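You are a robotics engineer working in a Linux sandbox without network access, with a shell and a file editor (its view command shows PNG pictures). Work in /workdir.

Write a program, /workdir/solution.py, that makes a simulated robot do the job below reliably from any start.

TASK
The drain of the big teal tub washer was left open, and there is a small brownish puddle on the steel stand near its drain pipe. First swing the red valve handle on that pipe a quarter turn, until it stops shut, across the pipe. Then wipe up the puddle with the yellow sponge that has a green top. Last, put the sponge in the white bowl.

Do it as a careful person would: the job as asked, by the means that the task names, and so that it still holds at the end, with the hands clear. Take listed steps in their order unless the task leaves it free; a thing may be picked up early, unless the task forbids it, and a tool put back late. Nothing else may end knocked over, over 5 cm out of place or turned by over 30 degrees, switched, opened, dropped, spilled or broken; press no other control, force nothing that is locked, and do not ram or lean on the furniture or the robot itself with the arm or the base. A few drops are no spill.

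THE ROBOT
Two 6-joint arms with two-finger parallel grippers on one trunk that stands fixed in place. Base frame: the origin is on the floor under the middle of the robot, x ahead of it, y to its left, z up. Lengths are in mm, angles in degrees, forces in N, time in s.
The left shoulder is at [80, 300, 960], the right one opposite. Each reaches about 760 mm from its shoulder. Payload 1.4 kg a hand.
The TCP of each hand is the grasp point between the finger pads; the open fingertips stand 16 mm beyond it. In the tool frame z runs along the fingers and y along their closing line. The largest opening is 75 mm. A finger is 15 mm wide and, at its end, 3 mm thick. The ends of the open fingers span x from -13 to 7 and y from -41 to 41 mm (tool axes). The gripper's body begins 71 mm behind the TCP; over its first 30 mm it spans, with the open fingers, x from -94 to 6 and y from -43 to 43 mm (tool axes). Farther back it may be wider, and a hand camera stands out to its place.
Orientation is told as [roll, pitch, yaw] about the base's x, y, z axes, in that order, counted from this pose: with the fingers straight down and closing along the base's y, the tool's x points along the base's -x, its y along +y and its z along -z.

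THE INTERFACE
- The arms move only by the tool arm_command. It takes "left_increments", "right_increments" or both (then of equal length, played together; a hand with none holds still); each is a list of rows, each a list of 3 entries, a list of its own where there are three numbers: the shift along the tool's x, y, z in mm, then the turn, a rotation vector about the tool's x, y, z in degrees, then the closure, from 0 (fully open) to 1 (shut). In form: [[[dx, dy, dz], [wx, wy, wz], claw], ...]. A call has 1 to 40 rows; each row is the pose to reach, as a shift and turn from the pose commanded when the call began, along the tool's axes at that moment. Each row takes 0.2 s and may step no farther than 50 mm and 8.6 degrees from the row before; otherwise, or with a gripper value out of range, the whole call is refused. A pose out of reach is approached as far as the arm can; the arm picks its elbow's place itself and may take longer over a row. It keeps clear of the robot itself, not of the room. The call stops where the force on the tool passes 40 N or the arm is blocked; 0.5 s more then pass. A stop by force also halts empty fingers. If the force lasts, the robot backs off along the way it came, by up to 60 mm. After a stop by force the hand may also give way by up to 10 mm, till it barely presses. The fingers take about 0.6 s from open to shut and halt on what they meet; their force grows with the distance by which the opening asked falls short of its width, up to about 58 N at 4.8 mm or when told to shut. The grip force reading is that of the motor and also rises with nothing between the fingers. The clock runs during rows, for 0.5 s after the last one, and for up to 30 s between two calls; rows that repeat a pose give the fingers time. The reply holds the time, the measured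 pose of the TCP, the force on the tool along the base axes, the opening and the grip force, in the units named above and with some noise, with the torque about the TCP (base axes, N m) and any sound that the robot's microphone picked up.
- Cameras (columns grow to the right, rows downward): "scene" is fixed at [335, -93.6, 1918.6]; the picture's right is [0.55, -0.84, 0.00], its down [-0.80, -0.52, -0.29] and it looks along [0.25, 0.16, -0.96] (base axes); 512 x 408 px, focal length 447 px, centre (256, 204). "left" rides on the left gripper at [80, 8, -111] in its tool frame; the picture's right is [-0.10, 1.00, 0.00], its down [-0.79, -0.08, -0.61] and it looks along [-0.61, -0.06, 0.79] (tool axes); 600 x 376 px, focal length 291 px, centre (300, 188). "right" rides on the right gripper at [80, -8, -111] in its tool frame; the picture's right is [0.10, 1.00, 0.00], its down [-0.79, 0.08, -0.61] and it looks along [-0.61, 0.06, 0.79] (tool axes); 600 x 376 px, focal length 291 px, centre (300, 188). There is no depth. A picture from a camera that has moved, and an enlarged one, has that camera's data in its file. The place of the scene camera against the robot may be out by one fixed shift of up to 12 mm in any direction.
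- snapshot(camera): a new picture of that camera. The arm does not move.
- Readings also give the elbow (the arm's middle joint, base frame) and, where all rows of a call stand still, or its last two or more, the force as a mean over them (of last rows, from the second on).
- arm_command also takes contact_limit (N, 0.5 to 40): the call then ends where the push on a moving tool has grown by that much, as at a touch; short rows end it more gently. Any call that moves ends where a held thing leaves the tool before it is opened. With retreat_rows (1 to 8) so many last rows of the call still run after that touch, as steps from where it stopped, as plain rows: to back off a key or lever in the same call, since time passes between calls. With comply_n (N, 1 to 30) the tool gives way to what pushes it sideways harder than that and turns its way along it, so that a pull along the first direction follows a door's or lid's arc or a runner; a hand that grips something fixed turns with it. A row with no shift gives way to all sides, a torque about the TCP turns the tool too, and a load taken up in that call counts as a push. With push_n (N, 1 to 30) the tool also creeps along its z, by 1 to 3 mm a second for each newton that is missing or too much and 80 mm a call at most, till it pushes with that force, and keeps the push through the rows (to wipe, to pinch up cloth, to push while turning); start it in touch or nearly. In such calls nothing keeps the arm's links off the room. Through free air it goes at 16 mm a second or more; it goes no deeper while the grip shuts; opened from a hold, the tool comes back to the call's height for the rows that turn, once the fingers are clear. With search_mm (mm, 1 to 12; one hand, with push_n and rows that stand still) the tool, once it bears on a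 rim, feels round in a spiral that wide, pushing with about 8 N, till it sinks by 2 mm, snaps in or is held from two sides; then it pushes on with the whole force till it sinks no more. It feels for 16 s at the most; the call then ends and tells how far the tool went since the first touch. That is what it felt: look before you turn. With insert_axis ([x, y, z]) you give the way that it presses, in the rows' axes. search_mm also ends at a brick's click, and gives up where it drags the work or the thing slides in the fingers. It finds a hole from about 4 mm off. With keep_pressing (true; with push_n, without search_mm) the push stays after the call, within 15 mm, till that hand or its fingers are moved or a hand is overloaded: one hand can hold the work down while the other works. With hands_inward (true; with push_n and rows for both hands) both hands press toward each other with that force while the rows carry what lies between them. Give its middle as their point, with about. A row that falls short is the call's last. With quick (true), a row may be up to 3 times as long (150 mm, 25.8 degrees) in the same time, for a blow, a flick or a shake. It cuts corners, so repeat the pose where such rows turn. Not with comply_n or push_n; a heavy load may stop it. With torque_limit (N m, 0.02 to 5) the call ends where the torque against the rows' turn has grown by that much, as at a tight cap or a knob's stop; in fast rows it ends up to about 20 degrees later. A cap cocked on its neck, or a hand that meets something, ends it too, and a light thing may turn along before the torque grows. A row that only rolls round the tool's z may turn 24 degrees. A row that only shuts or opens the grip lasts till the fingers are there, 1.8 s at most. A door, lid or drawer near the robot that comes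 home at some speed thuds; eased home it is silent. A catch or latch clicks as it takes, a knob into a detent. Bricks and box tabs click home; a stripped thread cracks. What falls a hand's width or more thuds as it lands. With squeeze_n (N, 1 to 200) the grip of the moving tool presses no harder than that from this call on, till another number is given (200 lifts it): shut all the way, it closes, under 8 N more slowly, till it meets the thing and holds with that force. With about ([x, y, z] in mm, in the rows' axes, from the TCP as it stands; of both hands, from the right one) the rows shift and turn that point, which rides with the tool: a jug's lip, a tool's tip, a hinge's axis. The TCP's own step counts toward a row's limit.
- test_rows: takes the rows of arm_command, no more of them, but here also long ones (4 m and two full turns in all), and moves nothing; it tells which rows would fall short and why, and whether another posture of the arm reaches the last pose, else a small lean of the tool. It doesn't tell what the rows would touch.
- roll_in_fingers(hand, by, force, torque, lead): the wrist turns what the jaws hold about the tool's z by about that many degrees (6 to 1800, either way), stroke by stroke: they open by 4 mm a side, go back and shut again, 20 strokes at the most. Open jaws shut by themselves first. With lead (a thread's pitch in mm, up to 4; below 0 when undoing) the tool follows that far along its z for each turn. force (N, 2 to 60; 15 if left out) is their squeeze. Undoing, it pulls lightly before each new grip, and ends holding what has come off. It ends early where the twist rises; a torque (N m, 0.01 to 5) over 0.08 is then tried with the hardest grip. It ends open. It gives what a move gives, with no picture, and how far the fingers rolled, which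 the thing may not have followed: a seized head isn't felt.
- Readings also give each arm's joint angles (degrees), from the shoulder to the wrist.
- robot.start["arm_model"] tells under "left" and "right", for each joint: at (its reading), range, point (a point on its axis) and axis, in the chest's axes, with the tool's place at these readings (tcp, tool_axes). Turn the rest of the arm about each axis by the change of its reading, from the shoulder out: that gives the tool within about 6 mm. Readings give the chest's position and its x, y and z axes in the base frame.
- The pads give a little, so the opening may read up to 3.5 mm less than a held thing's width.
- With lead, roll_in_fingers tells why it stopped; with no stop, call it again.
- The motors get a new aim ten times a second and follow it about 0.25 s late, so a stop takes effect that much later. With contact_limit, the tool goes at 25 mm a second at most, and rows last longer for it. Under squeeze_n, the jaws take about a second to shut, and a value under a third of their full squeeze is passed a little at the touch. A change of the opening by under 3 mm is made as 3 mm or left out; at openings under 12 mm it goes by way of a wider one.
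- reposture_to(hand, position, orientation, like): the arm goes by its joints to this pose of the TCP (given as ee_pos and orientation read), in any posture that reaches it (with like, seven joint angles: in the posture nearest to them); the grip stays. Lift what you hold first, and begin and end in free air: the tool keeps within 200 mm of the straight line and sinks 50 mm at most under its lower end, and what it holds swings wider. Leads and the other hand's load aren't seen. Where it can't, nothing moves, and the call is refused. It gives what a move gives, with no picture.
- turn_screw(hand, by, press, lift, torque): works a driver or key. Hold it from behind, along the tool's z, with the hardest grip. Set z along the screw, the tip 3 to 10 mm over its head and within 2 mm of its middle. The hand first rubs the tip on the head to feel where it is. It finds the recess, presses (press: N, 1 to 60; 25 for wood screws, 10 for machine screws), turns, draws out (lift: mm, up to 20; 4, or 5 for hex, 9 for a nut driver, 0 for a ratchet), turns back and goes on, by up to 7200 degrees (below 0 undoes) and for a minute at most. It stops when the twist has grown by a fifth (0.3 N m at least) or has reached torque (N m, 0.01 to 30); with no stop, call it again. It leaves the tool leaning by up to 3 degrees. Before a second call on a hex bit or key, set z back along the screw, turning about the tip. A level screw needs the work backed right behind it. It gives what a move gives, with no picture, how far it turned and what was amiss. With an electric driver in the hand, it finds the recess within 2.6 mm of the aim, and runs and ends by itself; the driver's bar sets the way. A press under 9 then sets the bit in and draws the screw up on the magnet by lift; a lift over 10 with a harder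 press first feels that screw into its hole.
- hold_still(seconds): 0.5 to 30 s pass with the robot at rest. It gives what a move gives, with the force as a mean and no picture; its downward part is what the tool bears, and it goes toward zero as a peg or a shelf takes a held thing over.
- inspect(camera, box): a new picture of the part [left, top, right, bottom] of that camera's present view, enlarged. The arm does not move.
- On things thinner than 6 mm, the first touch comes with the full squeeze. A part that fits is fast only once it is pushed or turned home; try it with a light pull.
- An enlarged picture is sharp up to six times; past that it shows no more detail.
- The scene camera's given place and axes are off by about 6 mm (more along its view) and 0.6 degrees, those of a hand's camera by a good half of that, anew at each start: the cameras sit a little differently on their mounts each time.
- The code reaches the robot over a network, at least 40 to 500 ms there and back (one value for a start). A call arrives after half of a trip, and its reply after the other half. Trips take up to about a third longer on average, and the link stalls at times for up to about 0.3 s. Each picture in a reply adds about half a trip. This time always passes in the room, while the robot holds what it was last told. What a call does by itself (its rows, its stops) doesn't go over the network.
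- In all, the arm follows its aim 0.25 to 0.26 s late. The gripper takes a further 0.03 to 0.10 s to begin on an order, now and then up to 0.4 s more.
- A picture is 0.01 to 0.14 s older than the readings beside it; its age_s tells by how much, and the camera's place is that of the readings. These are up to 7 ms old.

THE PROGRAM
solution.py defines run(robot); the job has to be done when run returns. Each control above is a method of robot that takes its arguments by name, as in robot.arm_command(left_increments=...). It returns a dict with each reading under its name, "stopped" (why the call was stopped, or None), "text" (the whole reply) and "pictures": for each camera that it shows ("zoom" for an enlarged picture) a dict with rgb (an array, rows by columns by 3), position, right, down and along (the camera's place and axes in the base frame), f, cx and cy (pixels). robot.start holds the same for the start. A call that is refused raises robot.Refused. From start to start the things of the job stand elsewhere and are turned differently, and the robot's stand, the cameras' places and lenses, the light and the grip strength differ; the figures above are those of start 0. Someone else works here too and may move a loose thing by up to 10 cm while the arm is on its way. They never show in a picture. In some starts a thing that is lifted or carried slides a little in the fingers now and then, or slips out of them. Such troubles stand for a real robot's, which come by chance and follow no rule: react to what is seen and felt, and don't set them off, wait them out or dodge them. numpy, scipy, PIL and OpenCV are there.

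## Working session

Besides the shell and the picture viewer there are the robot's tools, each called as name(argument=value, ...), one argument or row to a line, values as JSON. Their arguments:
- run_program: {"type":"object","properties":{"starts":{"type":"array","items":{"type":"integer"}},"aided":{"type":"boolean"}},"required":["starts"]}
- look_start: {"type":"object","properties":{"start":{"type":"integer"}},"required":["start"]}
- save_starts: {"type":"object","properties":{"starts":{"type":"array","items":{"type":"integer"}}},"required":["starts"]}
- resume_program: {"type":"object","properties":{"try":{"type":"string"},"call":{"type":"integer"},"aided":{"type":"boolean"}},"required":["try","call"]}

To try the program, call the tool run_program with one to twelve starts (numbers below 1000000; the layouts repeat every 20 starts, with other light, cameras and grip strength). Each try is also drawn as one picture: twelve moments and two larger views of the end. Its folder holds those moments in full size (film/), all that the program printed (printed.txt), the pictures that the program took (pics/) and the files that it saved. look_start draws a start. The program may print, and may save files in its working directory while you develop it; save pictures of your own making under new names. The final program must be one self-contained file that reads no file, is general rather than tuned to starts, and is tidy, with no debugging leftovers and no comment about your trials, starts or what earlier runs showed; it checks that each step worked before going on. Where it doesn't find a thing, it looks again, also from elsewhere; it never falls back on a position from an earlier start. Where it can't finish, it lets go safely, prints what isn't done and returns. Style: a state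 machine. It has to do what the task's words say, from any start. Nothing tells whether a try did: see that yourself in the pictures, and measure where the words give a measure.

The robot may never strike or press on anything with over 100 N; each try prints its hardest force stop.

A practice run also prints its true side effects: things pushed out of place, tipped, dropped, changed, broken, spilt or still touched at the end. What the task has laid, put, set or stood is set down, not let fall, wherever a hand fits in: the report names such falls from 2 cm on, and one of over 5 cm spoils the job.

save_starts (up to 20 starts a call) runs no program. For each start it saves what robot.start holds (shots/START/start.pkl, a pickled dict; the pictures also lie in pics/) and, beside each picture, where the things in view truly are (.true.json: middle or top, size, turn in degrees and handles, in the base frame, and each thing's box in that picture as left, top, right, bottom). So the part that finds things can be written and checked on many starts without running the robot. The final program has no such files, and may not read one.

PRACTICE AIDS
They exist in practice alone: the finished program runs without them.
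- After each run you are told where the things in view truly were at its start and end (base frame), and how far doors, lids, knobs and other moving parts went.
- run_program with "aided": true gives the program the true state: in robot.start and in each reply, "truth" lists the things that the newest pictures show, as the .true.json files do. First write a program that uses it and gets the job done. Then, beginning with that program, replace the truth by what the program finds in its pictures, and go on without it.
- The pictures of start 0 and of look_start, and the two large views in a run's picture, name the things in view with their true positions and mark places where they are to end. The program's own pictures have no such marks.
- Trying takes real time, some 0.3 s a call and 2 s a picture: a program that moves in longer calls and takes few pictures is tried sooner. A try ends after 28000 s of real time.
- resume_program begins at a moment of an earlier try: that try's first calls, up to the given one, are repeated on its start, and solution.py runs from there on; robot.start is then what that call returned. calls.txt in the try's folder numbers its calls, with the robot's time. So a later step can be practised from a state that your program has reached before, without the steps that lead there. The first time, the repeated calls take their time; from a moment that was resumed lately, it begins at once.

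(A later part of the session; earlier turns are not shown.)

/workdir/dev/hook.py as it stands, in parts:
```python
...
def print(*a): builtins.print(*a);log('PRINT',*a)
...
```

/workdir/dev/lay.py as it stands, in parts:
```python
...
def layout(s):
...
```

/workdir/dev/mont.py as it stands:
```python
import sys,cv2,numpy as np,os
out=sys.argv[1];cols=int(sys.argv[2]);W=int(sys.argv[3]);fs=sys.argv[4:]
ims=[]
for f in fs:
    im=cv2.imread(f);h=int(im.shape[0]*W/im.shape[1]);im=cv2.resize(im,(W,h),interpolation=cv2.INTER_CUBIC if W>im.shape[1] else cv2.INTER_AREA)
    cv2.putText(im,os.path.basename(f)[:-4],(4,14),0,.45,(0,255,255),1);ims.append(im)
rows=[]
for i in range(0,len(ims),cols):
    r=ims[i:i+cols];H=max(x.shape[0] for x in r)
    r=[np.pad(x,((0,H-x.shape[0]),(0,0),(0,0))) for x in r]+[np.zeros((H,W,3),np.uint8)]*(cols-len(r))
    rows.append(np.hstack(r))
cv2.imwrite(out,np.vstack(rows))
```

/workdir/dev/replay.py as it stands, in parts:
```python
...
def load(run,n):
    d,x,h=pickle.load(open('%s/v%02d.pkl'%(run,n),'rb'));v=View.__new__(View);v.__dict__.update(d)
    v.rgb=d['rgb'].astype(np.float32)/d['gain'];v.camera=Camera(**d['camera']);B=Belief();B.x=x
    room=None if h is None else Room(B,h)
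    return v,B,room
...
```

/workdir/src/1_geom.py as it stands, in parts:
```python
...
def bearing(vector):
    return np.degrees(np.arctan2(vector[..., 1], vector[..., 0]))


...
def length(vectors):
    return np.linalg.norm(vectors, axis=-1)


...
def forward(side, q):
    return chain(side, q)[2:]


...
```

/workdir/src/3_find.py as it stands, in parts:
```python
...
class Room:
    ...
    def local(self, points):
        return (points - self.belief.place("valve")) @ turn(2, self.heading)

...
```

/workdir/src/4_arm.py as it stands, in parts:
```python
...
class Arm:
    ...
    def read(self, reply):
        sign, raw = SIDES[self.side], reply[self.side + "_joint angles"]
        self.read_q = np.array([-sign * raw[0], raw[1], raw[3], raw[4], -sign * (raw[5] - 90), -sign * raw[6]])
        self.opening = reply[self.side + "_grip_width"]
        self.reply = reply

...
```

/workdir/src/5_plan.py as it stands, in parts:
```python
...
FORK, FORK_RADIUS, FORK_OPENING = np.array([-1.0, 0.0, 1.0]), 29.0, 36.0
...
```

```bash
cd /workdir; cat runs/013_start3/log.txt | cut -c1-210 | head -150; cat dev/replay.py dev/t_b3.py dev/sum.py
```

```text
== CLEAR_VIEW t 0.0
   l t2 [395.8 300.8 976. ] h1 t10 miss [-0.3 -0.8  1. ] F [ 2.  0. -1.] w74.9/0 sp [628.  84. 878.] -75 top 894.0
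   l t4 [ 310.4  417.4 1030.1] h25 t46 miss [0.  0.6 4.3] F [4. 0. 3.] w74.9/0 sp [628.  84. 878.] -75 top 894.0
   r t6 [ 396.2 -303.4  976.8] h-0 t10 miss [-0.8 -0.2  1.8] F [-4.  0. -4.] w74.9/0 sp [628.  84. 878.] -75 top 894.0
   r t9 [ 311.4 -413.  1029. ] h-23 t45 miss [1.  3.8 3.1] F [ 2. -0.  3.] w74.9/0 sp [628.  84. 878.] -75 top 894.0
== FIND_VALVE t 8.6
   pic 1 find_valve_scene
   pic 2 find_valve_scene
   obs 2 red True [0.2 0.6] [ 709.3 -168.     0. ] top 859.1
   pic 3 find_valve_scene
   pic 4 find_valve_scene
   obs 4 green True [0.3 0.2] [631.5  95.  104.4] top 860.5
   pic 5 find_valve_scene
   bowl 5 [813.1 213.7 916.5] asked [811.1 211.7 916.5] (0.52, array([191.7, 188.9, 185.4], dtype=float32), np.float32(152.44275), np.float64(1.0))
   spills 3 [(array([-32. , 137.3]), 3322)]
   pic 6 find_valve_scene
   spills 6 [(array([-31.4, 136.8]), 3684)]
   obs 6 brown True [0.1 0. ] [681.7 -31. ] top 860.5
   r t13 [ 584.9 -246.9 1067.8] h31 t45 miss [ 0.8 -1.1 -3.2] F [-9. -0. -6.] w74.9/0 v 90.0 pos -147
   pic 7 find_valve_right
   r t17 [ 608.8 -151.8 1030.9] h-8 t46 miss [2.9 0.8 2.3] F [-7. -3. -2.] w74.9/0 v 90.0 pos 172
   pic 8 find_valve_right
   r t19 [ 650.9 -181.3  988.1] h11 t46 miss [ 2.5 -0.4  1.9] F [-10.  -2.  -3.] w74.9/0 v 90.0 pos -167
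   pic 9 find_valve_right
   obs 7 brown True [ 0.5 25.5] [699.  -25.6] top 865.1
   obs 7 red True [0.4 3.6] [ 719.7 -170.3   -0.1] top 865.3
   obs 8 brown True [ 1.2 20. ] [696.8 -32.4] top 863.7
   obs 8 red False [ 0.9 50.2] [ 725.5 -170.1   -0.3] top 863.7
   obs 9 brown False [ 1.  78.4] [696.8 -32.4] top 863.7
   obs 9 red False [ 1.6 54.6] [ 725.5 -170.1   -0.3] top 863.7
== SHUT_VALVE t 19.2
   plan_swing 0.9s 
   r t22 [ 626.  -174.1  947.2] h7 t38 miss [ 2.7 -0.2 -1.5] F [3. 1. 3.] w36.0/0 v 90.0 pos -178
   r t25 [ 732.1 -167.8  944.6] h-0 t64 miss [ 0.4  1.9 -1.2] F [-2.  0.  2.] w36.0/0 v 90.0 pos 14
   pic 10 shut_valve_right
   obs 10 red False [ 2.1 39.1] [ 725.5 -170.1   -0.3] top 863.7
   plan_swing 1.0s 
   r t27 [ 735.1 -167.8  940.9] h-0 t64 miss [-0.1  1.9 -1.2] F [-10.  -2.  -1.] w36.0/0 v 90.0 pos 10
   r t28 [ 755.7 -167.3  944.2] h-0 t66 miss [ 2.5  2.6 18.9] F [-15.  -1.   0.] w36.0/0 v 90.0 pos 5
   r t29 [ 756.  -168.2  931.6] h-0 t65 miss [2.8 1.6 6.4] F [14.  4.  5.] w36.0/0 v 90.0 pos 3
   r t30 [ 754.  -169.8  930.6] h-0 t66 miss [ 0.8 -0.   5.3] F [4. 2. 4.] w36.0/0 v 90.0 pos -0
   r t31 [ 752.9 -168.8  929.6] h-0 t66 miss [-0.3  1.   4.3] F [10.  2.  3.] w36.0/0 v 90.0 pos 2
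   r t32 [ 752.2 -170.   929.6] h0 t66 miss [-1.  -0.2  4.3] F [3. 1. 1.] w12.9/0 v 90.0 pos -0
   r t34 [ 753.5 -204.3  928.3] h-11 t64 miss [  2.3 -23.9   2.8] F [8. 4. 3.] w12.6/0 v 90.0 pos -50
   r t37 [ 745.8 -213.5  929.9] h-19 t61 miss [  2.6 -22.2   4.2] F [9. 2. 2.] w12.6/0 v 90.0 pos -64
   r t38 [ 732.4 -212.8  931.2] h-26 t57 miss [  1.5 -15.6   5.3] F [10.  0.  3.] w12.6/0 v 90.0 pos -80
   r t40 [ 700.4 -198.6  896.9] h-33 t49 miss [-19.7  -1.2 -29.2] F [-1. -1.  1.] w12.9/0 v 90.0 pos -130
   r t41 [ 693.1 -200.1  887.2] h-35 t46 miss [-26.9  -2.7 -38.9] F [4. 1. 1.] w12.9/0 v 90.0 pos -135
   r t42 [ 689.5 -198.1  880.8] h-35 t46 miss [-30.5  -0.8 -45.3] F [9. 1. 2.] w12.9/0 v 90.0 pos -140
   r t43 [ 686.9 -197.9  881.5] h-36 t46 miss [-33.1  -0.6 -44.6] F [10.  1.  2.] w12.6/0 v 90.0 pos -142
   r t44 [ 683.7 -197.6  880. ] h-37 t46 miss [-36.3  -0.3 -46.1] F [ 5. -1.  2.] w12.6/0 v 90.0 pos -145
   r t45 [ 678.1 -198.   880.1] h-38 t45 miss [-41.9  -0.6 -46. ] F [9. 2. 5.] w12.6/0 v 90.0 pos -148
   r t46 [ 670.  -197.3  878.9] h-40 t44 miss [-50.    0.  -47.2] F [6. 2. 2.] w12.6/0 v 90.0 pos -152
   r t47 [ 665.2 -197.7  877.3] h-40 t43 miss [-54.8  -0.4 -48.7] F [-5. -3.  2.] w12.6/0 v 90.0 pos -154
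   r t50 [ 656.9 -198.1  878.7] h-40 t44 miss [-8.3 -0.4  1.4] F [-14.  -3.   3.] w12.9/0 v 90.0 pos -156
   r t51 [ 666.8 -196.3  886.2] h-38 t46 miss [1.6 1.4 8.8] F [5. 2. 5.] w36.0/0 v 90.0 pos -155
   r t53 [ 649.5 -183.2  914.3] h-39 t46 miss [-0.4 -0.3  1.2] F [7. 2. 2.] w36.0/0 v 90.0 pos -169
   r t54 [ 642.7 -177.2  946.9] h-39 t46 miss [ 1.2 -1.1 -1.6] F [ 2. -1. -2.] w36.0/0 v 90.0 pos -174
   r t56 [ 643.  -177.1  948.5] h-38 t46 miss [ 1.5 -0.9  0. ] F [ 1.  0. -2.] w74.9/0 v 90.0 pos -174
== CHECK_VALVE t 55.5
   r t60 [ 643.7 -186.3  994.8] h11 t50 miss [ 0.9 -0.  -1.6] F [6. 1. 1.] w74.9/0 v 90.0 pos -169
   pic 11 check_valve_right
   obs 11 brown False [ 1.2 58.1] [696.8 -32.4] top 863.7
   obs 11 red False [ 1.1 74.9] [ 725.5 -170.1  269.7] top 863.7
PRINT CHECK_VALVE: the valve handle is not where it should be
== RECOVER t 59.7
   r t61 [ 643.7 -186.3  994.8] h11 t50 miss [ 0.9 -0.  -1.6] F [6. 1. 1.] w74.9/0 sp [628.  84. 878.] -75 top 894.0
   r t63 [ 626.6 -189.6 1051.8] h11 t50 miss [-1.2 -0.5  2.5] F [-4. -0. -3.] w74.9/0 sp [628.  84. 878.] -75 top 894.0
   r t64 [ 626.6 -189.6 1051.8] h11 t50 miss [-1.2 -0.5  2.5] F [-1.  0. -2.] w74.9/0 sp [628.  84. 878.] -75 top 894.0
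   r t67 [ 311.5 -414.9 1032.7] h-24 t46 miss [1.1 1.8 6.8] F [ 3. -2.  4.] w74.9/0 sp [628.  84. 878.] -75 top 894.0
== FIND_VALVE t 67.2
   pic 12 find_valve_scene
   pic 13 find_valve_scene
   obs 13 red True [0.2 0. ] [ 725.9 -170.2  359.9] top 863.5
   pic 14 find_valve_scene
   pic 15 find_valve_scene
   obs 15 green True [0.3 0.1] [647.   93.7 104.3] top 863.9
   pic 16 find_valve_scene
   bowl 16 [830.9 212.3 919.9] asked [830.4 213.8 919.9] (0.5, array([193.8, 190.3, 186.9], dtype=float32), np.float32(150.20752), np.float64(1.0))
   spills 14 [(array([-31.5, 137.6]), 3347)]
   pic 17 find_valve_scene
   spills 17 [(array([-30.9, 137.1]), 3706)]
   obs 17 brown True [0.1 0. ] [697.5 -32.8] top 864.0
   r t72 [ 598.5 -246.8 1079.2] h30 t46 miss [-0.2  0.2  4.8] F [-12.   0.  -7.] w74.9/0 v 90.0 pos -148
   pic 18 find_valve_right
   r t76 [ 611.6 -153.4 1022.9] h-9 t50 miss [-0.9 -0.9  0.6] F [ 2. -0.  0.] w74.9/0 v 90.0 pos 173
   pic 19 find_valve_right
   r t78 [ 661.7 -183.   985.3] h11 t51 miss [3.4 0.6 1.5] F [-13.  -2.  -4.] w74.9/0 v 90.0 pos -168
   pic 20 find_valve_right
   obs 18 brown False [  0.8 183.5] [697.5 -32.8] top 864.0
   obs 18 red False [  1.1 181.4] [ 726.  -170.5  359.9] top 864.0
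   obs 19 brown False None [697.5 -32.8] top 864.0
   obs 19 red True [ 1.3 14.7] [ 713.3 -166.2  359.5] top 860.9
   obs 20 brown False [ 0.9 48.6] [685.2 -28.5] top 860.9
   obs 20 red False [ 0.6 91. ] [ 713.3 -166.2  359.5] top 860.9
== SHUT_VALVE t 77.8
   plan_swing 0.7s 
   r t80 [ 659.3 -176.6  988.2] h12 t51 miss [3.6 1.  2.2] F [-6.  0. -2.] w36.0/0 v 90.0 pos -169
   r t82 [ 721.6 -165.   944.8] h-1 t60 miss [1.4 0.9 0.2] F [-7. -1.  0.] w36.0/0 v 90.0 pos 6
   pic 21 shut_valve_right
   obs 21 red False [ 1.  77.1] [ 713.3 -166.2  359.5] top 860.9
   plan_swing 0.7s 
   r t84 [ 723.2 -166.8  938.7] h-1 t60 miss [-0.4 -0.9 -1.8] F [-6. -0. -1.] w36.0/0 v 90.0 pos -4
   r t86 [ 740.9 -164.   943.7] h-0 t62 miss [-0.   2.1 21.1] F [-18.  -3.   3.] w36.0/1 v 90.0 pos 4
   r t86 [ 738.2 -165.5  927. ] h-0 t60 miss [-2.7  0.6  4.5] F [9. 1. 8.] w36.0/0 v 90.0 pos 1
   r t87 [ 738.7 -165.1  927.7] h-0 t60 miss [-2.2  0.9  5.1] F [-17.  -2.   1.] w36.0/0 v 90.0 pos 2
   r t88 [ 741.  -164.7  928. ] h-0 t60 miss [0.1 1.3 5.4] F [-18.  -2.   3.] w36.0/0 v 90.0 pos 3
   r t90 [ 744.1 -156.8  930.5] h2 t61 miss [3.1 9.3 7.9] F [3. 2. 8.] w15.0/10 v 88.6 pos 16
   r t92 [ 743.  -166.9  936.4] h-5 t60 miss [ 4.1  9.8 13.6] F [-15.   3.  -2.] w15.7/17 v 88.6 pos -2
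   !! right stopped in row 4 (right hand): the held thing left the tool; the commanded pose is now the measured one []
   r t93 [ 746.8 -187.9  936.8] h-9 t59 miss [0. 0. 0.] F [-2.  0. -0.] w12.2/0 v 88.5 pos -33
PRINT SHUT_VALVE: stopped in row 4 (right hand): the held thing left the tool; the commanded pose is now the measured one
== RECOVER t 93.4
   r t96 [ 749.  -185.1  939.9] h-9 t60 miss [2.2 2.8 3.1] F [2. 1. 0.] w32.2/0 sp [628.  84. 878.] -75 top 894.0
   r t97 [ 729.2 -186.2  987.9] h-9 t59 miss [-0.5 -0.9  1. ] F [ 1. -1. -1.] w32.2/0 sp [628.  84. 878.] -75 top 894.0
   r t99 [ 728.2 -185.5  986. ] h-9 t59 miss [-1.5 -0.2 -0.8] F [5. 1. 1.] w74.9/0 sp [628.  84. 878.] -75 top 894.0
   r t102 [ 307.7 -410.9 1031.9] h-25 t44 miss [-2.7  5.9  6. ] F [ 2. -2.  4.] w74.9/0 sp [628.  84. 878.] -75 top 894.0
== FIND_VALVE t 102.5
   pic 22 find_valve_scene
   pic 23 find_valve_scene
   obs 23 red True [0.3 0.1] [ 713.7 -166.6  358.2] top 860.7
   pic 24 find_valve_scene
   pic 25 find_valve_scene
   obs 25 green True [0.3 0.1] [636.   97.5 104.1] top 861.0
   pic 26 find_valve_scene
   bowl 26 [820.3 215.4 917. ] asked [822.3 213.4 917. ] (0.51, array([193.6, 190.3, 186.4], dtype=float32), np.float32(148.72809), np.float64(1.0))
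   spills 24 [(array([-31.2, 137.6]), 3336)]
   pic 27 find_valve_scene
   spills 27 [(array([-30.5, 137.3]), 3698)]
   obs 27 brown True [0. 0.] [685.8 -29. ] top 861.0
   r t107 [ 591.6 -245.6 1074.5] h31 t45 miss [ 4.3 -1.1  3. ] F [-12.   0.  -9.] w74.9/0 v 88.5 pos -146
   pic 28 find_valve_right
   r t111 [ 610.9 -151.  1030.1] h-8 t45 miss [1.9 0.2 1. ] F [-12.  -6.  -5.] w74.9/0 v 88.5 pos 172
   pic 29 find_valve_right
   r t113 [ 652.5 -179.4  982.6] h11 t45 miss [ 0.9  0.2 -4. ] F [-6. -1. -3.] w74.9/0 v 88.5 pos -167
   pic 30 find_valve_right
   obs 28 brown False [  0.9 137.5] [685.8 -29. ] top 861.0
   obs 28 red False [  0.8 159.3] [ 713.9 -166.8  358.2] top 861.0
   obs 29 brown False None [685.8 -29. ] top 861.0
   obs 29 red True [0.9 4.3] [ 708.5 -164.7  357.9] top 860.1
   obs 30 brown True [ 0.4 14.5] [676.4 -25.8] top 861.3
   obs 30 red True [ 0.4 11.5] [ 700.9 -163.9  358.1] top 861.9
== SHUT_VALVE t 113.0
   plan_swing 0.8s 
   r t116 [ 653.7 -183.3  983.3] h13 t45 miss [2.9 1.  0.2] F [ 2. -0.  1.] w35.7/0 v 88.5 pos -155
   r t118 [ 708.2 -164.3  947.3] h-2 t56 miss [-0.5 -0.5  0.1] F [ 1. -0.  2.] w35.7/0 v 88.5 pos -3
   pic 31 shut_valve_right
   obs 31 red True [ 1.1 36.3] [ 701.7 -165.9  358. ] top 859.9
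   plan_swing 0.7s 
   r t120 [ 714.2 -163.8  941.7] h-2 t56 miss [1.5 2.1 0.9] F [-17.  -5.  -4.] w35.7/0 v 88.5 pos 9
import pickle,sys,json,glob,time,re
for f in sorted(glob.glob('/workdir/src/[1-5]*.py')):exec(open(f).read())
np.set_printoptions(suppress=True,linewidth=200,precision=1)
def load(run,n):
    d,x,h=pickle.load(open('%s/v%02d.pkl'%(run,n),'rb'));v=View.__new__(View);v.__dict__.update(d)
    v.rgb=d['rgb'].astype(np.float32)/d['gain'];v.camera=Camera(**d['camera']);B=Belief();B.x=x
    room=None if h is None else Room(B,h)
    return v,B,room
def views(run,pat):
    return [int(re.search(r'/d(\d+)_',f).group(1)) for f in sorted(glob.glob('%s/d*%s*.jpg'%(run,pat)))]
exec(open('dev/t_batch.py').read().split("if __name__=='__main__'")[0])
def ray(cam,px):
    r=np.r_[(px-cam.centre)/cam.focal,1]@cam.axes.T;return np.array([bearing(r),np.degrees(np.arctan2(r[2],length(r[:2])))])
mid=lambda p:(p.min(0)+p.max(0))/2
for run in sorted(sum([glob.glob('runs/%s*'%a) for a in sys.argv[1:]],[])):
    for side in SIDES:
        B,out=collect(run,side,20);line=''
        for n,v,Bv in out:
            c='red' if n<11 else 'green'
            if 'check' in v.tag or not(n<11 or 'sponge' in v.tag):continue
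            o=Bv.nearest_patch(v,c,80);cam=B.camera(v)
            if o is None:continue
            e=B.expected(v,c);d=ray(cam,mid(o))-ray(cam,mid(e));line+=' %d:(%.1f %.1f d%.0f p%.0f)'%(n,wrap(d[0]),d[1],length(B.corners(c).mean(0)-cam.position),v.q[1:4].sum())
        if line:print(run[5:].ljust(12),side[0],line,'est',out[-1][2][side])
import sys,re,glob
for run in sorted(sum([glob.glob('runs/%s*'%a) for a in sys.argv[1:]],[]),key=lambda r:(r.split('_')[0],int(r.split('start')[1]))):
    try:L=open(run+'/log.txt').read().split('\n')
    except Exception:continue
    st=[l.split()[1] for l in L if l.startswith('==')];ab={'CLEAR_VIEW':'','FIND_VALVE':'fv','SHUT_VALVE':'SV','CHECK_VALVE':'','FIND_PUDDLE':'','FIND_SPONGE':'fs','SHIFT_SPONGE':'SH','GRASP_SPONGE':'G','WIPE':'W','CHECK_STAND':'','FIND_BOWL':'','PUT_IN_BOWL':'P','CHECK_BOWL':'cb','RECOVER':'REC'}
    w=[];s=''
    for l in L:
        if l.startswith('=='):s=l.split()[1]
        m=re.search(r' w([\d.]+)/',l)
        if m and s in('GRASP_SPONGE','WIPE','CHECK_STAND','FIND_BOWL','PUT_IN_BOWL','RECOVER') and float(m.group(1))<70 and (not w or abs(w[-1]-float(m.group(1)))>3):w.append(float(m.group(1)))
    print(run[5:],' '.join(filter(None,[ab.get(x,x) for x in st])),'| h',[l.split()[1] for l in L if l.startswith('   handle')],'| w',w,'|',[l[6:70] for l in L if l.startswith('PRINT') and 'All done' not in l],[l[6:110] for l in L if l.startswith('   !!')][:3])
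```

```bash
cd /workdir; cat dev/t_batch.py; python dev/t_b3.py 012 013; cat runs/013_start3/log.txt | cut -c1-210 | sed -n 150,260p
```

```text
exec(open('dev/replay.py').read())
exec(open('dev/lay.py').read().split('def truth')[1].join(['def truth','']).split("if __name__")[0])
from scipy.optimize import least_squares
np.set_printoptions(precision=1)
def collect(run,side,upto=99):
    s=int(run.split('start')[1])%20;T,room,_,b=layout(s)
    ns=views(run,'');V={n:load(run,n) for n in ns if n<=upto}
    # scene error and puddle from the first scene pictures
    B=Belief();B.x[:]=T.x;B.cov[B.part['valve'],B.part['valve']]=np.eye(3)*.1;B.cov[B.part['sponge'],B.part['sponge']]=np.diag([.3,.3,2]);B.cov[B.part['top'],B.part['top']]=.01
    room=Room(B,room.heading);B.observe(V[2][0],'red');B.observe(V[4][0],'green')
    v=V[6][0];sp=spot_spills(B,room,v,200)[0];B.restart('puddle',sp.mean(0)[:2]);B.shapes['brown']=(sp-sp.mean(0))[::8]
    out=[]
    for n,(v,Bv,rv) in V.items():
        if v.source!=side:continue
        Bv.shapes=B.shapes;out.append((n,v,Bv))
    return B,out
if __name__=='__main__':
    run=sys.argv[1];side=sys.argv[2];B,out=collect(run,side,int(sys.argv[3]));print('scene',B['scene'],'puddle',B['puddle'])
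    M=[]
    B.x[B.part[side+' mount']]=out[0][2][side+' mount'];print('mount',B[side+' mount'])
    for n,v,Bv in out:
        for c in('red','brown','green'):
            o=Bv.nearest_patch(v,c,60)
            if o is not None:
                m=B.match(v,c,o)
                if m:M.append((n,c,m,v))
    p=B.part[side];pm=B.part[side+' mount'];m0=B.x[pm].copy()
    def res(z,split=False):
        x=B.x.copy();x[p]=z[:6];x[pm]=m0+z[6:12];r=[m(x) for _,_,m,_ in M]
        return r if split else np.r_[np.concatenate(r),z[:6]/4,z[6:9]/3,z[9:12]/.4]
    z=least_squares(res,np.zeros(12),loss='soft_l1').x;print(z)
    for (n,c,m,v),r in zip(M,res(z,True)):print(n,c,len(r),'%.1f'%abs(r).mean(),v.q)
012_start0   l  18:(1.4 0.0 d314 p157) 19:(0.9 0.9 d239 p159) 20:(2.6 -4.3 d139 p178) est [ 0.5  0.5  0.3 -0.5  1.  -1.3]
012_start0   r  7:(-0.4 0.7 d340 p143) 8:(0.4 -0.3 d276 p143) 9:(-0.3 0.0 d223 p141) 10:(0.2 -0.2 d146 p132) est [-0.6  0.5  0.6 -0.3 -0.2  4.9]
012_start3   l  18:(-0.6 1.5 d344 p148) 19:(-1.0 1.0 d272 p150) 20:(-2.5 -1.1 d175 p147) est [-1.8  0.2  0.9  0.9 -0.3  2.9]
012_start3   r  7:(-2.8 12.5 d333 p140) 8:(4.0 10.8 d291 p138) 9:(1.5 12.4 d228 p134) 10:(6.6 17.5 d151 p116) est [ 1.7 -0.2  3.8  8.   1.5  1.1]
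012_start6   l  7:(0.7 0.8 d348 p152) 8:(-0.1 -0.7 d288 p156) 9:(-1.2 0.1 d232 p159) 10:(-2.8 0.4 d152 p150) 18:(-0.2 0.2 d317 p162) 19:(-1.5 0.3 d239 p166) 20:(-3.1 0.1 d146 p138) est [ 0.5 -0.3 -0.2  0.1  1.4  1.6]
012_start7   l  18:(-0.2 0.4 d315 p144) 19:(-0.5 0.1 d241 p142) 20:(-0.5 -0.0 d154 p134) est [-0.1  0.6  0.1 -0.8 -0.3  4.4]
012_start7   r  7:(1.0 0.3 d342 p148) 8:(1.2 -0.4 d286 p147) 9:(1.1 -0.1 d233 p150) 10:(1.5 -0.9 d150 p141) est [-0.4  0.2  0.6 -0.5  0.1  5.7]
013_start0   l  18:(1.3 -0.0 d313 p158) 19:(0.8 0.7 d237 p160) 20:(2.7 -4.4 d138 p179) est [ 0.6  0.4  0.5 -0.5  1.1 -1.1]
013_start0   r  7:(-0.3 0.8 d339 p143) 8:(0.5 -0.4 d277 p143) 9:(-0.3 0.1 d222 p140) 10:(0.3 -0.1 d147 p132) est [-0.4  0.5  0.7 -0.3 -0.1  5. ]
013_start1   r  7:(0.7 1.3 d341 p153) 8:(1.1 0.1 d290 p156) 9:(0.3 0.6 d234 p155) 10:(-1.5 0.4 d151 p144) 18:(1.7 0.1 d321 p153) 19:(0.5 0.7 d243 p155) 20:(-1.4 -1.2 d164 p173) est [ 0.7 -0.2  0.3  0.7  2.   2.5]
013_start12  l  7:(1.6 -3.4 d350 p152) 8:(-0.8 -3.4 d276 p156) 9:(-0.1 -3.1 d229 p160) 10:(0.2 -4.0 d148 p157) 18:(-6.1 -2.5 d318 p166) 19:(-2.8 -3.4 d244 p170) 20:(0.7 -4.9 d155 p172) est [ 0.2 -0.5 -1.  -2.7 -0.5 -0.5]
013_start17  l  18:(-1.0 1.7 d319 p134) 19:(-1.7 1.4 d243 p131) 20:(-1.6 0.6 d170 p124) est [ 1.1  1.3  0.6  0.4  0.5 -2.5]
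013_start17  r  7:(0.8 3.0 d346 p138) 8:(2.7 3.2 d286 p137) 9:(1.2 3.6 d230 p134) 10:(2.5 5.0 d145 p118) est [0.1 0.8 1.1 0.7 1.  0.6]
013_start3   r  7:(-2.9 13.4 d335 p138) 8:(4.0 10.8 d289 p137) 9:(1.5 12.2 d228 p134) 10:(6.0 20.5 d116 p108) est [2.4 1.3 2.5 5.  3.3 4.1]
013_start4   l  20:(-0.2 -2.6 d317 p153) est [-0.2  0.7 -0.7 -3.4  1.3 -2.1]
013_start4   r  7:(1.9 -1.9 d347 p134) 8:(-0.2 -1.2 d296 p132) 9:(-0.0 -1.8 d240 p129) 10:(1.2 -1.4 d139 p114) est [ 0.9  0.7 -0.1 -2.3  1.1 -3.7]
013_start5   l  18:(-1.0 2.2 d316 p130) 19:(-4.1 1.0 d277 p127) 20:(-2.2 3.2 d159 p101) est [1.7 1.2 0.2 1.1 1.  3.3]
013_start5   r  7:(0.3 -3.0 d341 p138) 8:(-1.5 -2.2 d289 p137) 9:(-1.2 -3.1 d235 p129) 10:(0.1 -4.3 d144 p119) est [ 0.6  0.8 -0.1 -2.9 -0.3 -4.1]
013_start9   l  18:(-2.2 -0.4 d327 p144) 19:(-0.9 -2.1 d252 p142) 20:(-1.0 -2.9 d155 p133) est [-1.6  0.2  0.4 -1.5 -2.2  1.7]
013_start9   r  7:(0.1 2.6 d329 p143) 8:(2.6 2.8 d280 p147) 9:(1.5 3.1 d215 p145) 10:(3.8 3.4 d151 p138) est [-0.2  0.5  0.5  2.  -0.2 -0.7]
   r t120 [ 714.2 -163.8  941.7] h-2 t56 miss [1.5 2.1 0.9] F [-17.  -5.  -4.] w35.7/0 v 88.5 pos 9
   r t121 [ 730.6 -165.4  928.7] h-2 t57 miss [1.3 1.2 7.1] F [-17.  -3.  -3.] w35.7/0 v 88.5 pos 2
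   r t122 [ 725.2 -167.5  902.8] h-2 t54 miss [ -4.1  -0.9 -18.9] F [16.  4. -0.] w35.7/0 v 88.5 pos -3
   !! right stopped in row 1 (right hand): the force on the tool passed its limit at 40 N (the readings are from after the stop); the commanded pose is now the measured one []
   r t123 [ 723.  -166.7  896. ] h-2 t53 miss [0. 0. 0.] F [15.  2. -1.] w35.7/0 v 88.5 pos -1
   r t130 [ 718.1 -166.7  891.1] h-3 t52 miss [-4.8 -0.  -5. ] F [-30.  -5.  -6.] w21.0/42 v 74.3 pos -2
   r t133 [ 718.5 -175.6  894.9] h-7 t51 miss [ -8.4   1.4 -27. ] F [18. 10. -0.] w24.1/51 v 66.8 pos -28
   r t135 [ 712.5 -176.   895.6] h-5 t49 miss [ -6.2  11.7 -26.5] F [22.  2. -6.] w30.4/51 v 57.9 pos -40
   r t137 [ 710.2 -177.4  897.8] h-9 t49 miss [  3.9  15.8 -24.5] F [18. -2. -9.] w36.4/51 v 49.4 pos -51
   !! right stopped in row 4 (right hand): the arm was blocked (hand on something outside); the commanded pose is now the measured one []
   r t139 [ 711.2 -173.8  898.9] h-5 t52 miss [0. 0. 0.] F [-9. -7.  0.] w26.6/51 v 45.5 pos -38
PRINT SHUT_VALVE: stopped in row 4 (right hand): the arm was blocked (hand on something outside); the commanded pose is now the measured one
== RECOVER t 138.8
   r t141 [ 707.2 -180.   893.7] h-7 t50 miss [-4.  -6.2 -5.1] F [3. 0. 2.] w46.2/0 sp [628.  84. 878.] -75 top 894.0
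   r t143 [ 698.9 -175.   954.1] h-6 t52 miss [ 2.9 -3.   2.4] F [8. 1. 1.] w46.5/1 sp [628.  84. 878.] -75 top 894.0
   r t144 [ 698.  -174.8  953.4] h-6 t52 miss [ 2.  -2.9  1.7] F [ 0. -0. -2.] w74.5/0 sp [628.  84. 878.] -75 top 894.0
   r t148 [ 305.7 -414.6 1031.4] h-24 t45 miss [-4.6  2.1  5.6] F [3. 1. 4.] w74.5/0 sp [628.  84. 878.] -75 top 894.0
== FIND_VALVE t 147.7
   pic 32 find_valve_scene
   pic 33 find_valve_scene
   obs 33 red True [0.3 0. ] [ 701.9 -165.8  314.5] top 859.7
   pic 34 find_valve_scene
   pic 35 find_valve_scene
   obs 35 green True [0.3 0.2] [623.8  98.3 104.1] top 860.0
   pic 36 find_valve_scene
   bowl 36 [807.8 216.6 916. ] asked [810.3 214.1 916. ] (0.51, array([192. , 189.2, 186.6], dtype=float32), np.float32(147.90671), np.float64(1.0))
   spills 34 [(array([-31.7, 136.9]), 3010)]
   pic 37 find_valve_scene
   spills 37 [(array([-31.5, 136.9]), 3288)]
   obs 37 brown True [0.1 0. ] [672.9 -28.6] top 860.0
   r t152 [ 575.7 -246.3 1066.7] h32 t44 miss [-0.1 -2.  -3.8] F [-9. -1. -7.] w74.5/0 v 45.5 pos -147
   pic 38 find_valve_right
   r t156 [ 599.5 -151.1 1029.9] h-8 t45 miss [ 2.5 -0.2  1.7] F [-12.  -4.  -6.] w74.5/0 v 45.5 pos 173
   pic 39 find_valve_right
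   r t158 [ 641.3 -178.8  989.7] h12 t46 miss [1.7 0.3 4. ] F [-1.  1. -0.] w74.5/0 v 45.5 pos -167
   pic 40 find_valve_right
   obs 38 brown True [0.3 4.7] [671.6 -29.2] top 861.0
   obs 38 red True [ 0.5 16.4] [ 702.2 -169.7  314.6] top 861.7
   obs 39 brown False None [672.6 -32.3] top 861.7
   obs 39 red True [ 0.8 41.5] [ 697.3 -170.   314.5] top 861.6
   obs 40 brown True [ 1.4 21.6] [663.5 -36. ] top 866.7
   obs 40 red False [ 1.7 31.5] [ 693.2 -173.7  314.5] top 866.7
== SHUT_VALVE t 158.0
   plan_swing 0.1s 
   r t160 [ 636.5 -183.1  992.7] h11 t45 miss [ 1.8 -0.2  4.5] F [-5.  0. -1.] w35.7/0 v 45.5 pos -170
   r t164 [ 698.7 -188.9  962.2] h-10 t49 miss [3.7 1.1 7.3] F [4. 1. 3.] w35.7/0 v 45.5 pos -67
   pic 41 shut_valve_right
   obs 41 red True [0.3 4.5] [ 694.9 -174.1  314.5] top 866.0
   plan_swing 0.1s 
   r t166 [ 700.3 -192.8  947. ] h-1 t48 miss [ 1.   0.9 -2.7] F [12.  2.  2.] w35.7/0 v 45.5 pos -71
   r t167 [ 716.3 -193.3  931.9] h-1 t49 miss [2.2 0.6 3.6] F [-13.  -0.  -3.] w35.7/0 v 45.5 pos -41
   r t168 [ 710.6 -195.5  922.6] h-1 t47 miss [-3.5 -1.6 -5.7] F [16.  3.  2.] w35.7/0 v 45.5 pos -52
   r t169 [ 717.3 -191.2  931.4] h-1 t49 miss [3.1 2.7 3.1] F [-16.  -3.  -3.] w35.7/0 v 45.5 pos -36
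   r t169 [ 712.  -194.4  920.8] h-1 t47 miss [-2.1 -0.5 -7.4] F [9. 0. 1.] w35.7/0 v 45.5 pos -48
   r t171 [ 713.8 -193.1  924.6] h-1 t48 miss [-0.4  0.8 -3.7] F [ 8.  2. -0.] w18.2/31 v 45.6 pos -44
   r t172 [ 711.7 -196.9  923.6] h-3 t46 miss [ 2.3  0.8 -4.8] F [1. 3. 0.] w17.8/30 v 41.4 pos -52
   r t174 [ 705.  -199.3  925.5] h-6 t43 miss [ 2.5  1.5 -3. ] F [19.  3.  0.] w18.2/32 v 28.4 pos -66
   r t176 [ 696.  -199.5  926.4] h-9 t40 miss [ 1.   2.5 -2.3] F [12.  1.  0.] w18.2/31 v 13.7 pos -85
   r t177 [ 687.3 -198.   925.8] h-12 t37 miss [-1.6  3.4 -3. ] F [-5. -1. -6.] w17.8/30 v -0.0 pos -105
   r t178 [ 686.8 -197.   926.4] h-12 t37 miss [-2.2  4.5 -2.4] F [16.  2. -0.] w17.8/30 v -0.0 pos -107
   r t179 [ 685.4 -196.6  925.5] h-11 t37 miss [-3.5  4.9 -3.3] F [11.  0. -2.] w17.8/29 v -0.0 pos -110
   r t180 [ 685.8 -196.2  926.4] h-11 t36 miss [-3.2  5.2 -2.4] F [ 8. -2. -6.] w17.8/29 v -0.0 pos -109
   r t182 [ 687.4 -198.8  927.1] h-12 t37 miss [ 1.6 -2.6  0.7] F [-11.  -3.  -5.] w17.8/29 v -0.0 pos -104
   r t183 [ 687.2 -198.8  931.6] h-12 t37 miss [ 1.5 -2.6  5.2] F [-5. -1. -3.] w35.7/0 v -0.0 pos -104
   r t185 [ 665.7 -194.5  962.4] h-13 t37 miss [-3.7  0.5  1.1] F [11.  1.  4.] w35.7/0 v -0.0 pos -142
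   r t186 [ 658.3 -194.7 1018.7] h-11 t39 miss [-2.3 -1.6 20.3] F [-14.  -2.  -6.] w35.7/0 v -0.0 pos -148
   r t188 [ 661.1 -194.2 1022.1] h-11 t40 miss [ 0.4 -1.1 23.7] F [-8. -2. -4.] w74.5/0 v -0.0 pos -146
== CHECK_VALVE t 188.1
   r t192 [ 619.1 -191.2 1005.6] h11 t45 miss [ 0.4 -2.  -0.3] F [-2.  0. -3.] w74.5/0 v -0.0 pos -166
   pic 42 check_valve_right
   obs 42 brown True [ 0.5 23. ] [665.1 -36.1] top 867.2
   obs 42 red True [ 0.6 18.6] [ 695.4 -174.5  263.7] top 865.3
   handle -95.3
== FIND_PUDDLE t 192.2
   r t196 [ 308.4 -410.6 1031.1] h-23 t45 miss [-1.9  6.1  5.2] F [ 4. -1.  5.] w74.5/0 sp [628.  84. 878.] -75 top 894.0
   pic 43 find_puddle_scene
   spills 43 [(array([-32. , 136.9]), 3016)]
   pic 44 find_puddle_scene
   spills 44 [(array([-32., 137.]), 3290)]
   obs 44 brown True [0.1 0. ] [665.8 -37. ] top 865.3
== FIND_SPONGE t 195.8
   pic 45 find_sponge_scene
   pic 46 find_sponge_scene
   bowl 46 [798.2 207.7 921.3] asked [803.7 205.7 921.3] (0.52, array([191.2, 188.7, 185.4], dtype=float32), np.float32(147.91177), np.float64(1.0))
   pic 47 find_sponge_scene
   pic 48 find_sponge_scene
   obs 48 green True [0.3 0.1] [616.8  89.6 104.2] top 865.5
   l t200 [ 527.4  166.8 1047. ] h-41 t35 miss [ 2.  -1.3 -5.6] F [-7.  1. -4.] w74.9/0 sp [628.  84. 878.] -75 top 894.0
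   pic 49 find_sponge_left
   l t202 [539.5  98.8 982.1] h-6 t34 miss [-3.1  1.8 -5. ] F [-0.  1.  0.] w74.9/0 sp [628.  84. 878.] -75 top 894.0
   pic 50 find_sponge_left
   obs 49 brown True [0.6 2.9] [666.9 -39.4] top 864.9
   obs 49 red True [0.2 2.9] [ 696.4 -178.5  264.4] top 864.2
   obs 49 green True [0.2 6.1] [618.9  85.6 104. ] top 865.4
   obs 50 brown True [0.4 3.2] [669. -45.] top 865.7
   obs 50 red False None [ 698.  -182.4  265.2] top 865.7
   obs 50 green True [0.3 0.2] [620.6  82.1 103.9] top 865.7
   plan_grasp 0.0s (array([ 28.,   0., -24.]), array([-8.8, 58.5, 48.2, 43.9, 49.5, 53.5]))
== GRASP_SPONGE t 202.1
   plan_grasp 0.0s (array([ 28.,   0., -24.]), array([-8.8, 58.5, 48.2, 43.9, 49.5, 53.5]))
   l t206 [612.8 110.6 932.5] h-76 t55 miss [-1.1  1.3 -2.2] F [-14.   0.  -3.] w74.9/0 sp [628.  84. 878.] -75 top 894.0
   pic 51 grasp_sponge_left
   obs 51 green True [0.3 2.4] [621.3  83.9 103. ] top 864.8
   plan_grasp 0.0s (array([ 28.,   0., -24.]), array([-8.5, 60. , 45.5, 46.4, 50. , 55.1]))
   l t208 [613.  111.6 912.8] h-77 t55 miss [-2.   0.4 -8. ] F [ 3. -0.  2.] w74.9/0 sp [628.  84. 878.] -75 top 894.0
   l t208 [614.1 111.  925.2] h-77 t55 miss [-0.9 -0.1  4.4] F [-15.  -0.  -2.] w74.9/0 sp [628.  84. 878.] -75 top 894.0
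   l t209 [614.7 112.  918.2] h-77 t55 miss [-0.3  0.9 -2.6] F [1. 0. 2.] w74.9/0 sp [628.  84. 878.] -75 top 894.0
   l t210 [614.2 110.9 920.9] h-77 t55 miss [-0.8 -0.2  0.2] F [ 2. -0.  0.] w74.9/0 sp [628.  84. 878.] -75 top 894.0
   l t212 [615.2 109.5 889.2] h-78 t55 miss [ 0.2 -1.6  0.4] F [ 9. -1.  1.] w74.9/0 sp [628.  84. 878.] -75 top 894.0
   l t217 [616.7 109.1 895.8] h-77 t56 miss [ 1.7 -2.1  7. ] F [ 0. -0. -0.] w30.1/9 sp [630.  83. 882.] -75 top 902.0
   l t218 [616.6 108.  917.3] h-77 t56 miss [ 1.6 -3.2  6.5] F [ 8. -1.  1.] w29.0/10 sp [630.  83. 903.] -75 top 924.0
```

```bash
cd /workdir; cat dev/lay.py | head -50; cat > dev/t_contact.py <<'E'
exec(open('dev/replay.py').read())
exec(open('dev/lay.py').read().split('def truth')[1].join(['def truth','']).split("if __name__")[0])
for run in sorted(sum([glob.glob('runs/%s*'%a) for a in sys.argv[1:]],[])):
    s=int(run.split('start')[1])%20;T,room,_,b=layout(s)
    D=pickle.load(open(run+'/moves.pkl','rb'))
    L=[d for d in D if d[1]=='shut_valve' and d[9]<30]
    print(run,'valve',T['valve'],T.top)
    for d in L[:1]+L[-3:-2]:
        p,R=forward(d[0],d[4]);f=room.local(p+R@FORK);print('   read fork local',f,'r %.0f b %.0f'%(length(f[:2]),bearing(f)),'w',d[9],'q',d[4])
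E
python dev/t_contact.py 012 013
```

```text
import pickle,sys,json,glob,time
for f in sorted(glob.glob('src/[1-5]*.py')):exec(open(f).read())
np.set_printoptions(suppress=True,linewidth=200,precision=0)
def truth(s):
    T={}
    for cam in('left','right','scene'):
        for x in json.load(open(f'shots/{s}/pics/000_{cam}.true.json'))['things']:T[x['name']]=x
    return T
class FakeArm:
    def __init__(s,side):s.side=side;s.opening=75.;s.load=None;s.grasp=None;s.goal=np.r_[45*SIDES[side],TUCKED]
def layout(s):
    T=truth(s);v=T['washer drain valve'];B=Belief()
    h=bearing(np.array(v['handles'][0])-v['pivot']);h=round(h/5)*5
    if s==1:h=-45
    if s in(6,12):h=45
    B.restart('valve',[*v['pivot'][:2],h]);room=Room(B,h)
    c=np.array(T['sponge']['corners']);e=[c[1]-c[0],c[2]-c[1]]
    B.restart('sponge',[*T['sponge']['centre'][:2],wrap(bearing(max(e,key=length)),180)]);room.sponge_lies=True
    B.restart('puddle',room.world([-28,137,0])[:2])
    b=np.array(T['enamel bowl']['centre'][:2])
    if 'bowl' in B.part:B.restart('bowl',b);room.bowl_stands=True
    else:room.bowl=np.r_[b,918]
    side='right' if s==1 else 'left'
    return B,room,FakeArm(side),b
if __name__=='__main__':
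  for s in range(20):
    B,room,arm,b=layout(s);root=arm_root(arm.side)
    sp=B.place('sponge');d=sp-root
    print(s,arm.side,'valve',B['valve'],'sp',B['sponge'],'loc',room.local(sp)[:2],'r %.0f off %.0f'%(length(d[:2]),wrap(B['sponge'][2]-bearing(d),180)),'bowl',b,room.local(np.r_[b,862])[:2],'r %.0f'%length(b-root[:2]),'pud r %.0f'%length((B.place('puddle')-root)[:2]), 'other arm r %.0f'%length((sp-root*[1,-1,1])[:2]))Traceback (most recent call last):
  File "/workdir/dev/t_contact.py", line 5, in <module>
    D=pickle.load(open(run+'/moves.pkl','rb'))
                  ~~~~^^^^^^^^^^^^^^^^^^^^^^^
FileNotFoundError: [Errno 2] No such file or directory: 'runs/012_start0/moves.pkl'
```

```bash
cd /workdir; python dev/t_contact.py 013; ls runs/013_start3 | head -30; ls runs/013_start3/pics | head -30; python dev/mont.py /tmp/m.jpg 2 800 runs/013_start3/d07* runs/013_start3/d09* runs/013_start3/d10* runs/013_start3/d41*
```

```text
runs/013_start0 valve [ 660. -180.    0.] 862.0
   read fork local [33.7  2.2 61.9] r 34 b 4 w 13.0 q [13.2 57.5 43.2 31.   9.8  3.8]
   read fork local [ -5.6 -19.2  59.1] r 20 b -106 w 17.3 q [13.  50.4 53.2 46.7 26.1 98.8]
runs/013_start1 valve [ 445. -559.  -45.] 862.0
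   read fork local [32.5 -2.9 63.7] r 33 b -5 w 12.9 q [-33.9  27.1  87.9  28.9   5.    7. ]
   read fork local [ -5.9 -27.   61.4] r 28 b -102 w 16.8 q [-37.2  21.2  94.8  43.5  14.1  97.6]
runs/013_start12 valve [523. 339.  45.] 862.0
   read fork local [30.3 -0.1 56.6] r 30 b -0 w 13.0 q [  1.5  35.4  74.2  47.1 -25.1 -36.9]
   read fork local [ -2.3 -27.3  57.8] r 27 b -95 w 16.6 q [-4.5 36.7 71.6 52.8 -8.4 47.3]
runs/013_start17 valve [ 710. -180.    0.] 862.0
   read fork local [36.2  3.  77.5] r 36 b 5 w 17.6 q [10.5 59.1 47.3 10.6  7.9 26.3]
   read fork local [ -2.3 -30.6  71.5] r 31 b -94 w 18.3 q [ 12.4  54.7  50.3  33.9  31.5 102.8]
runs/013_start3 valve [ 710. -180.    0.] 862.0
   read fork local [ 60.8  -3.3 123.9] r 61 b -3 w 12.9 q [ 9.3 58.6 47.1  0.1  6.4 26.4]
   read fork local [  4.3 -15.8 111.1] r 16 b -75 w 17.8 q [ 7.9 53.6 44.3 37.1  9.8 99.1]
runs/013_start4 valve [710. -80.   0.] 862.0
   read fork local [38.8 -2.9 61.1] r 39 b -4 w 18.9 q [19.3 68.  36.3 11.  17.  39.6]
   read fork local [  1.2 -29.8  57.7] r 30 b -88 w 18.5 q [ 15.7  60.   44.   32.9  11.5 107.1]
runs/013_start5 valve [ 710. -130.    0.] 862.0
   read fork local [38.2 -2.2 59.6] r 38 b -3 w 18.0 q [15.  65.8 37.6 15.5 13.7 34.4]
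   read fork local [ -3.8 -36.1  59.9] r 36 b -96 w 18.2 q [ 16.   54.8  54.1  28.6  30.4 107.5]
runs/013_start9 valve [ 610. -130.    0.] 862.0
   read fork local [33.3  5.  74.8] r 34 b 9 w 12.9 q [19.  52.6 45.7 40.3 12.2 15.1]
   read fork local [ -4.8 -21.7  72.9] r 22 b -102 w 17.5 q [ 13.5  37.5  72.6  39.7   8.3 105.2]
calls.txt
d01_find_valve_scene.jpg
d02_find_valve_scene.jpg
d03_find_valve_scene.jpg
d04_find_valve_scene.jpg
d05_find_valve_scene.jpg
d06_find_valve_scene.jpg
d07_find_valve_right.jpg
d08_find_valve_right.jpg
d09_find_valve_right.jpg
d10_shut_valve_right.jpg
d11_check_valve_right.jpg
d12_find_valve_scene.jpg
d13_find_valve_scene.jpg
d14_find_valve_scene.jpg
d15_find_valve_scene.jpg
d16_find_valve_scene.jpg
d17_find_valve_scene.jpg
d18_find_valve_right.jpg
d19_find_valve_right.jpg
d20_find_valve_right.jpg
d21_shut_valve_right.jpg
d22_find_valve_scene.jpg
d23_find_valve_scene.jpg
d24_find_valve_scene.jpg
d25_find_valve_scene.jpg
d26_find_valve_scene.jpg
d27_find_valve_scene.jpg
d28_find_valve_right.jpg
d29_find_valve_right.jpg
000_left.json
000_left.png
000_right.json
000_right.png
000_scene.json
000_scene.png
008_scene.json
008_scene.png
009_zoom.json
009_zoom.png
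010_scene.json
010_scene.png
011_zoom.json
011_zoom.png
012_zoom.json
012_zoom.png
013_zoom.json
013_zoom.png
015_right.json
015_right.png
018_right.json
018_right.png
020_right.json
020_right.png
024_right.json
024_right.png
055_right.json
055_right.png
061_scene.json
061_scene.png
```

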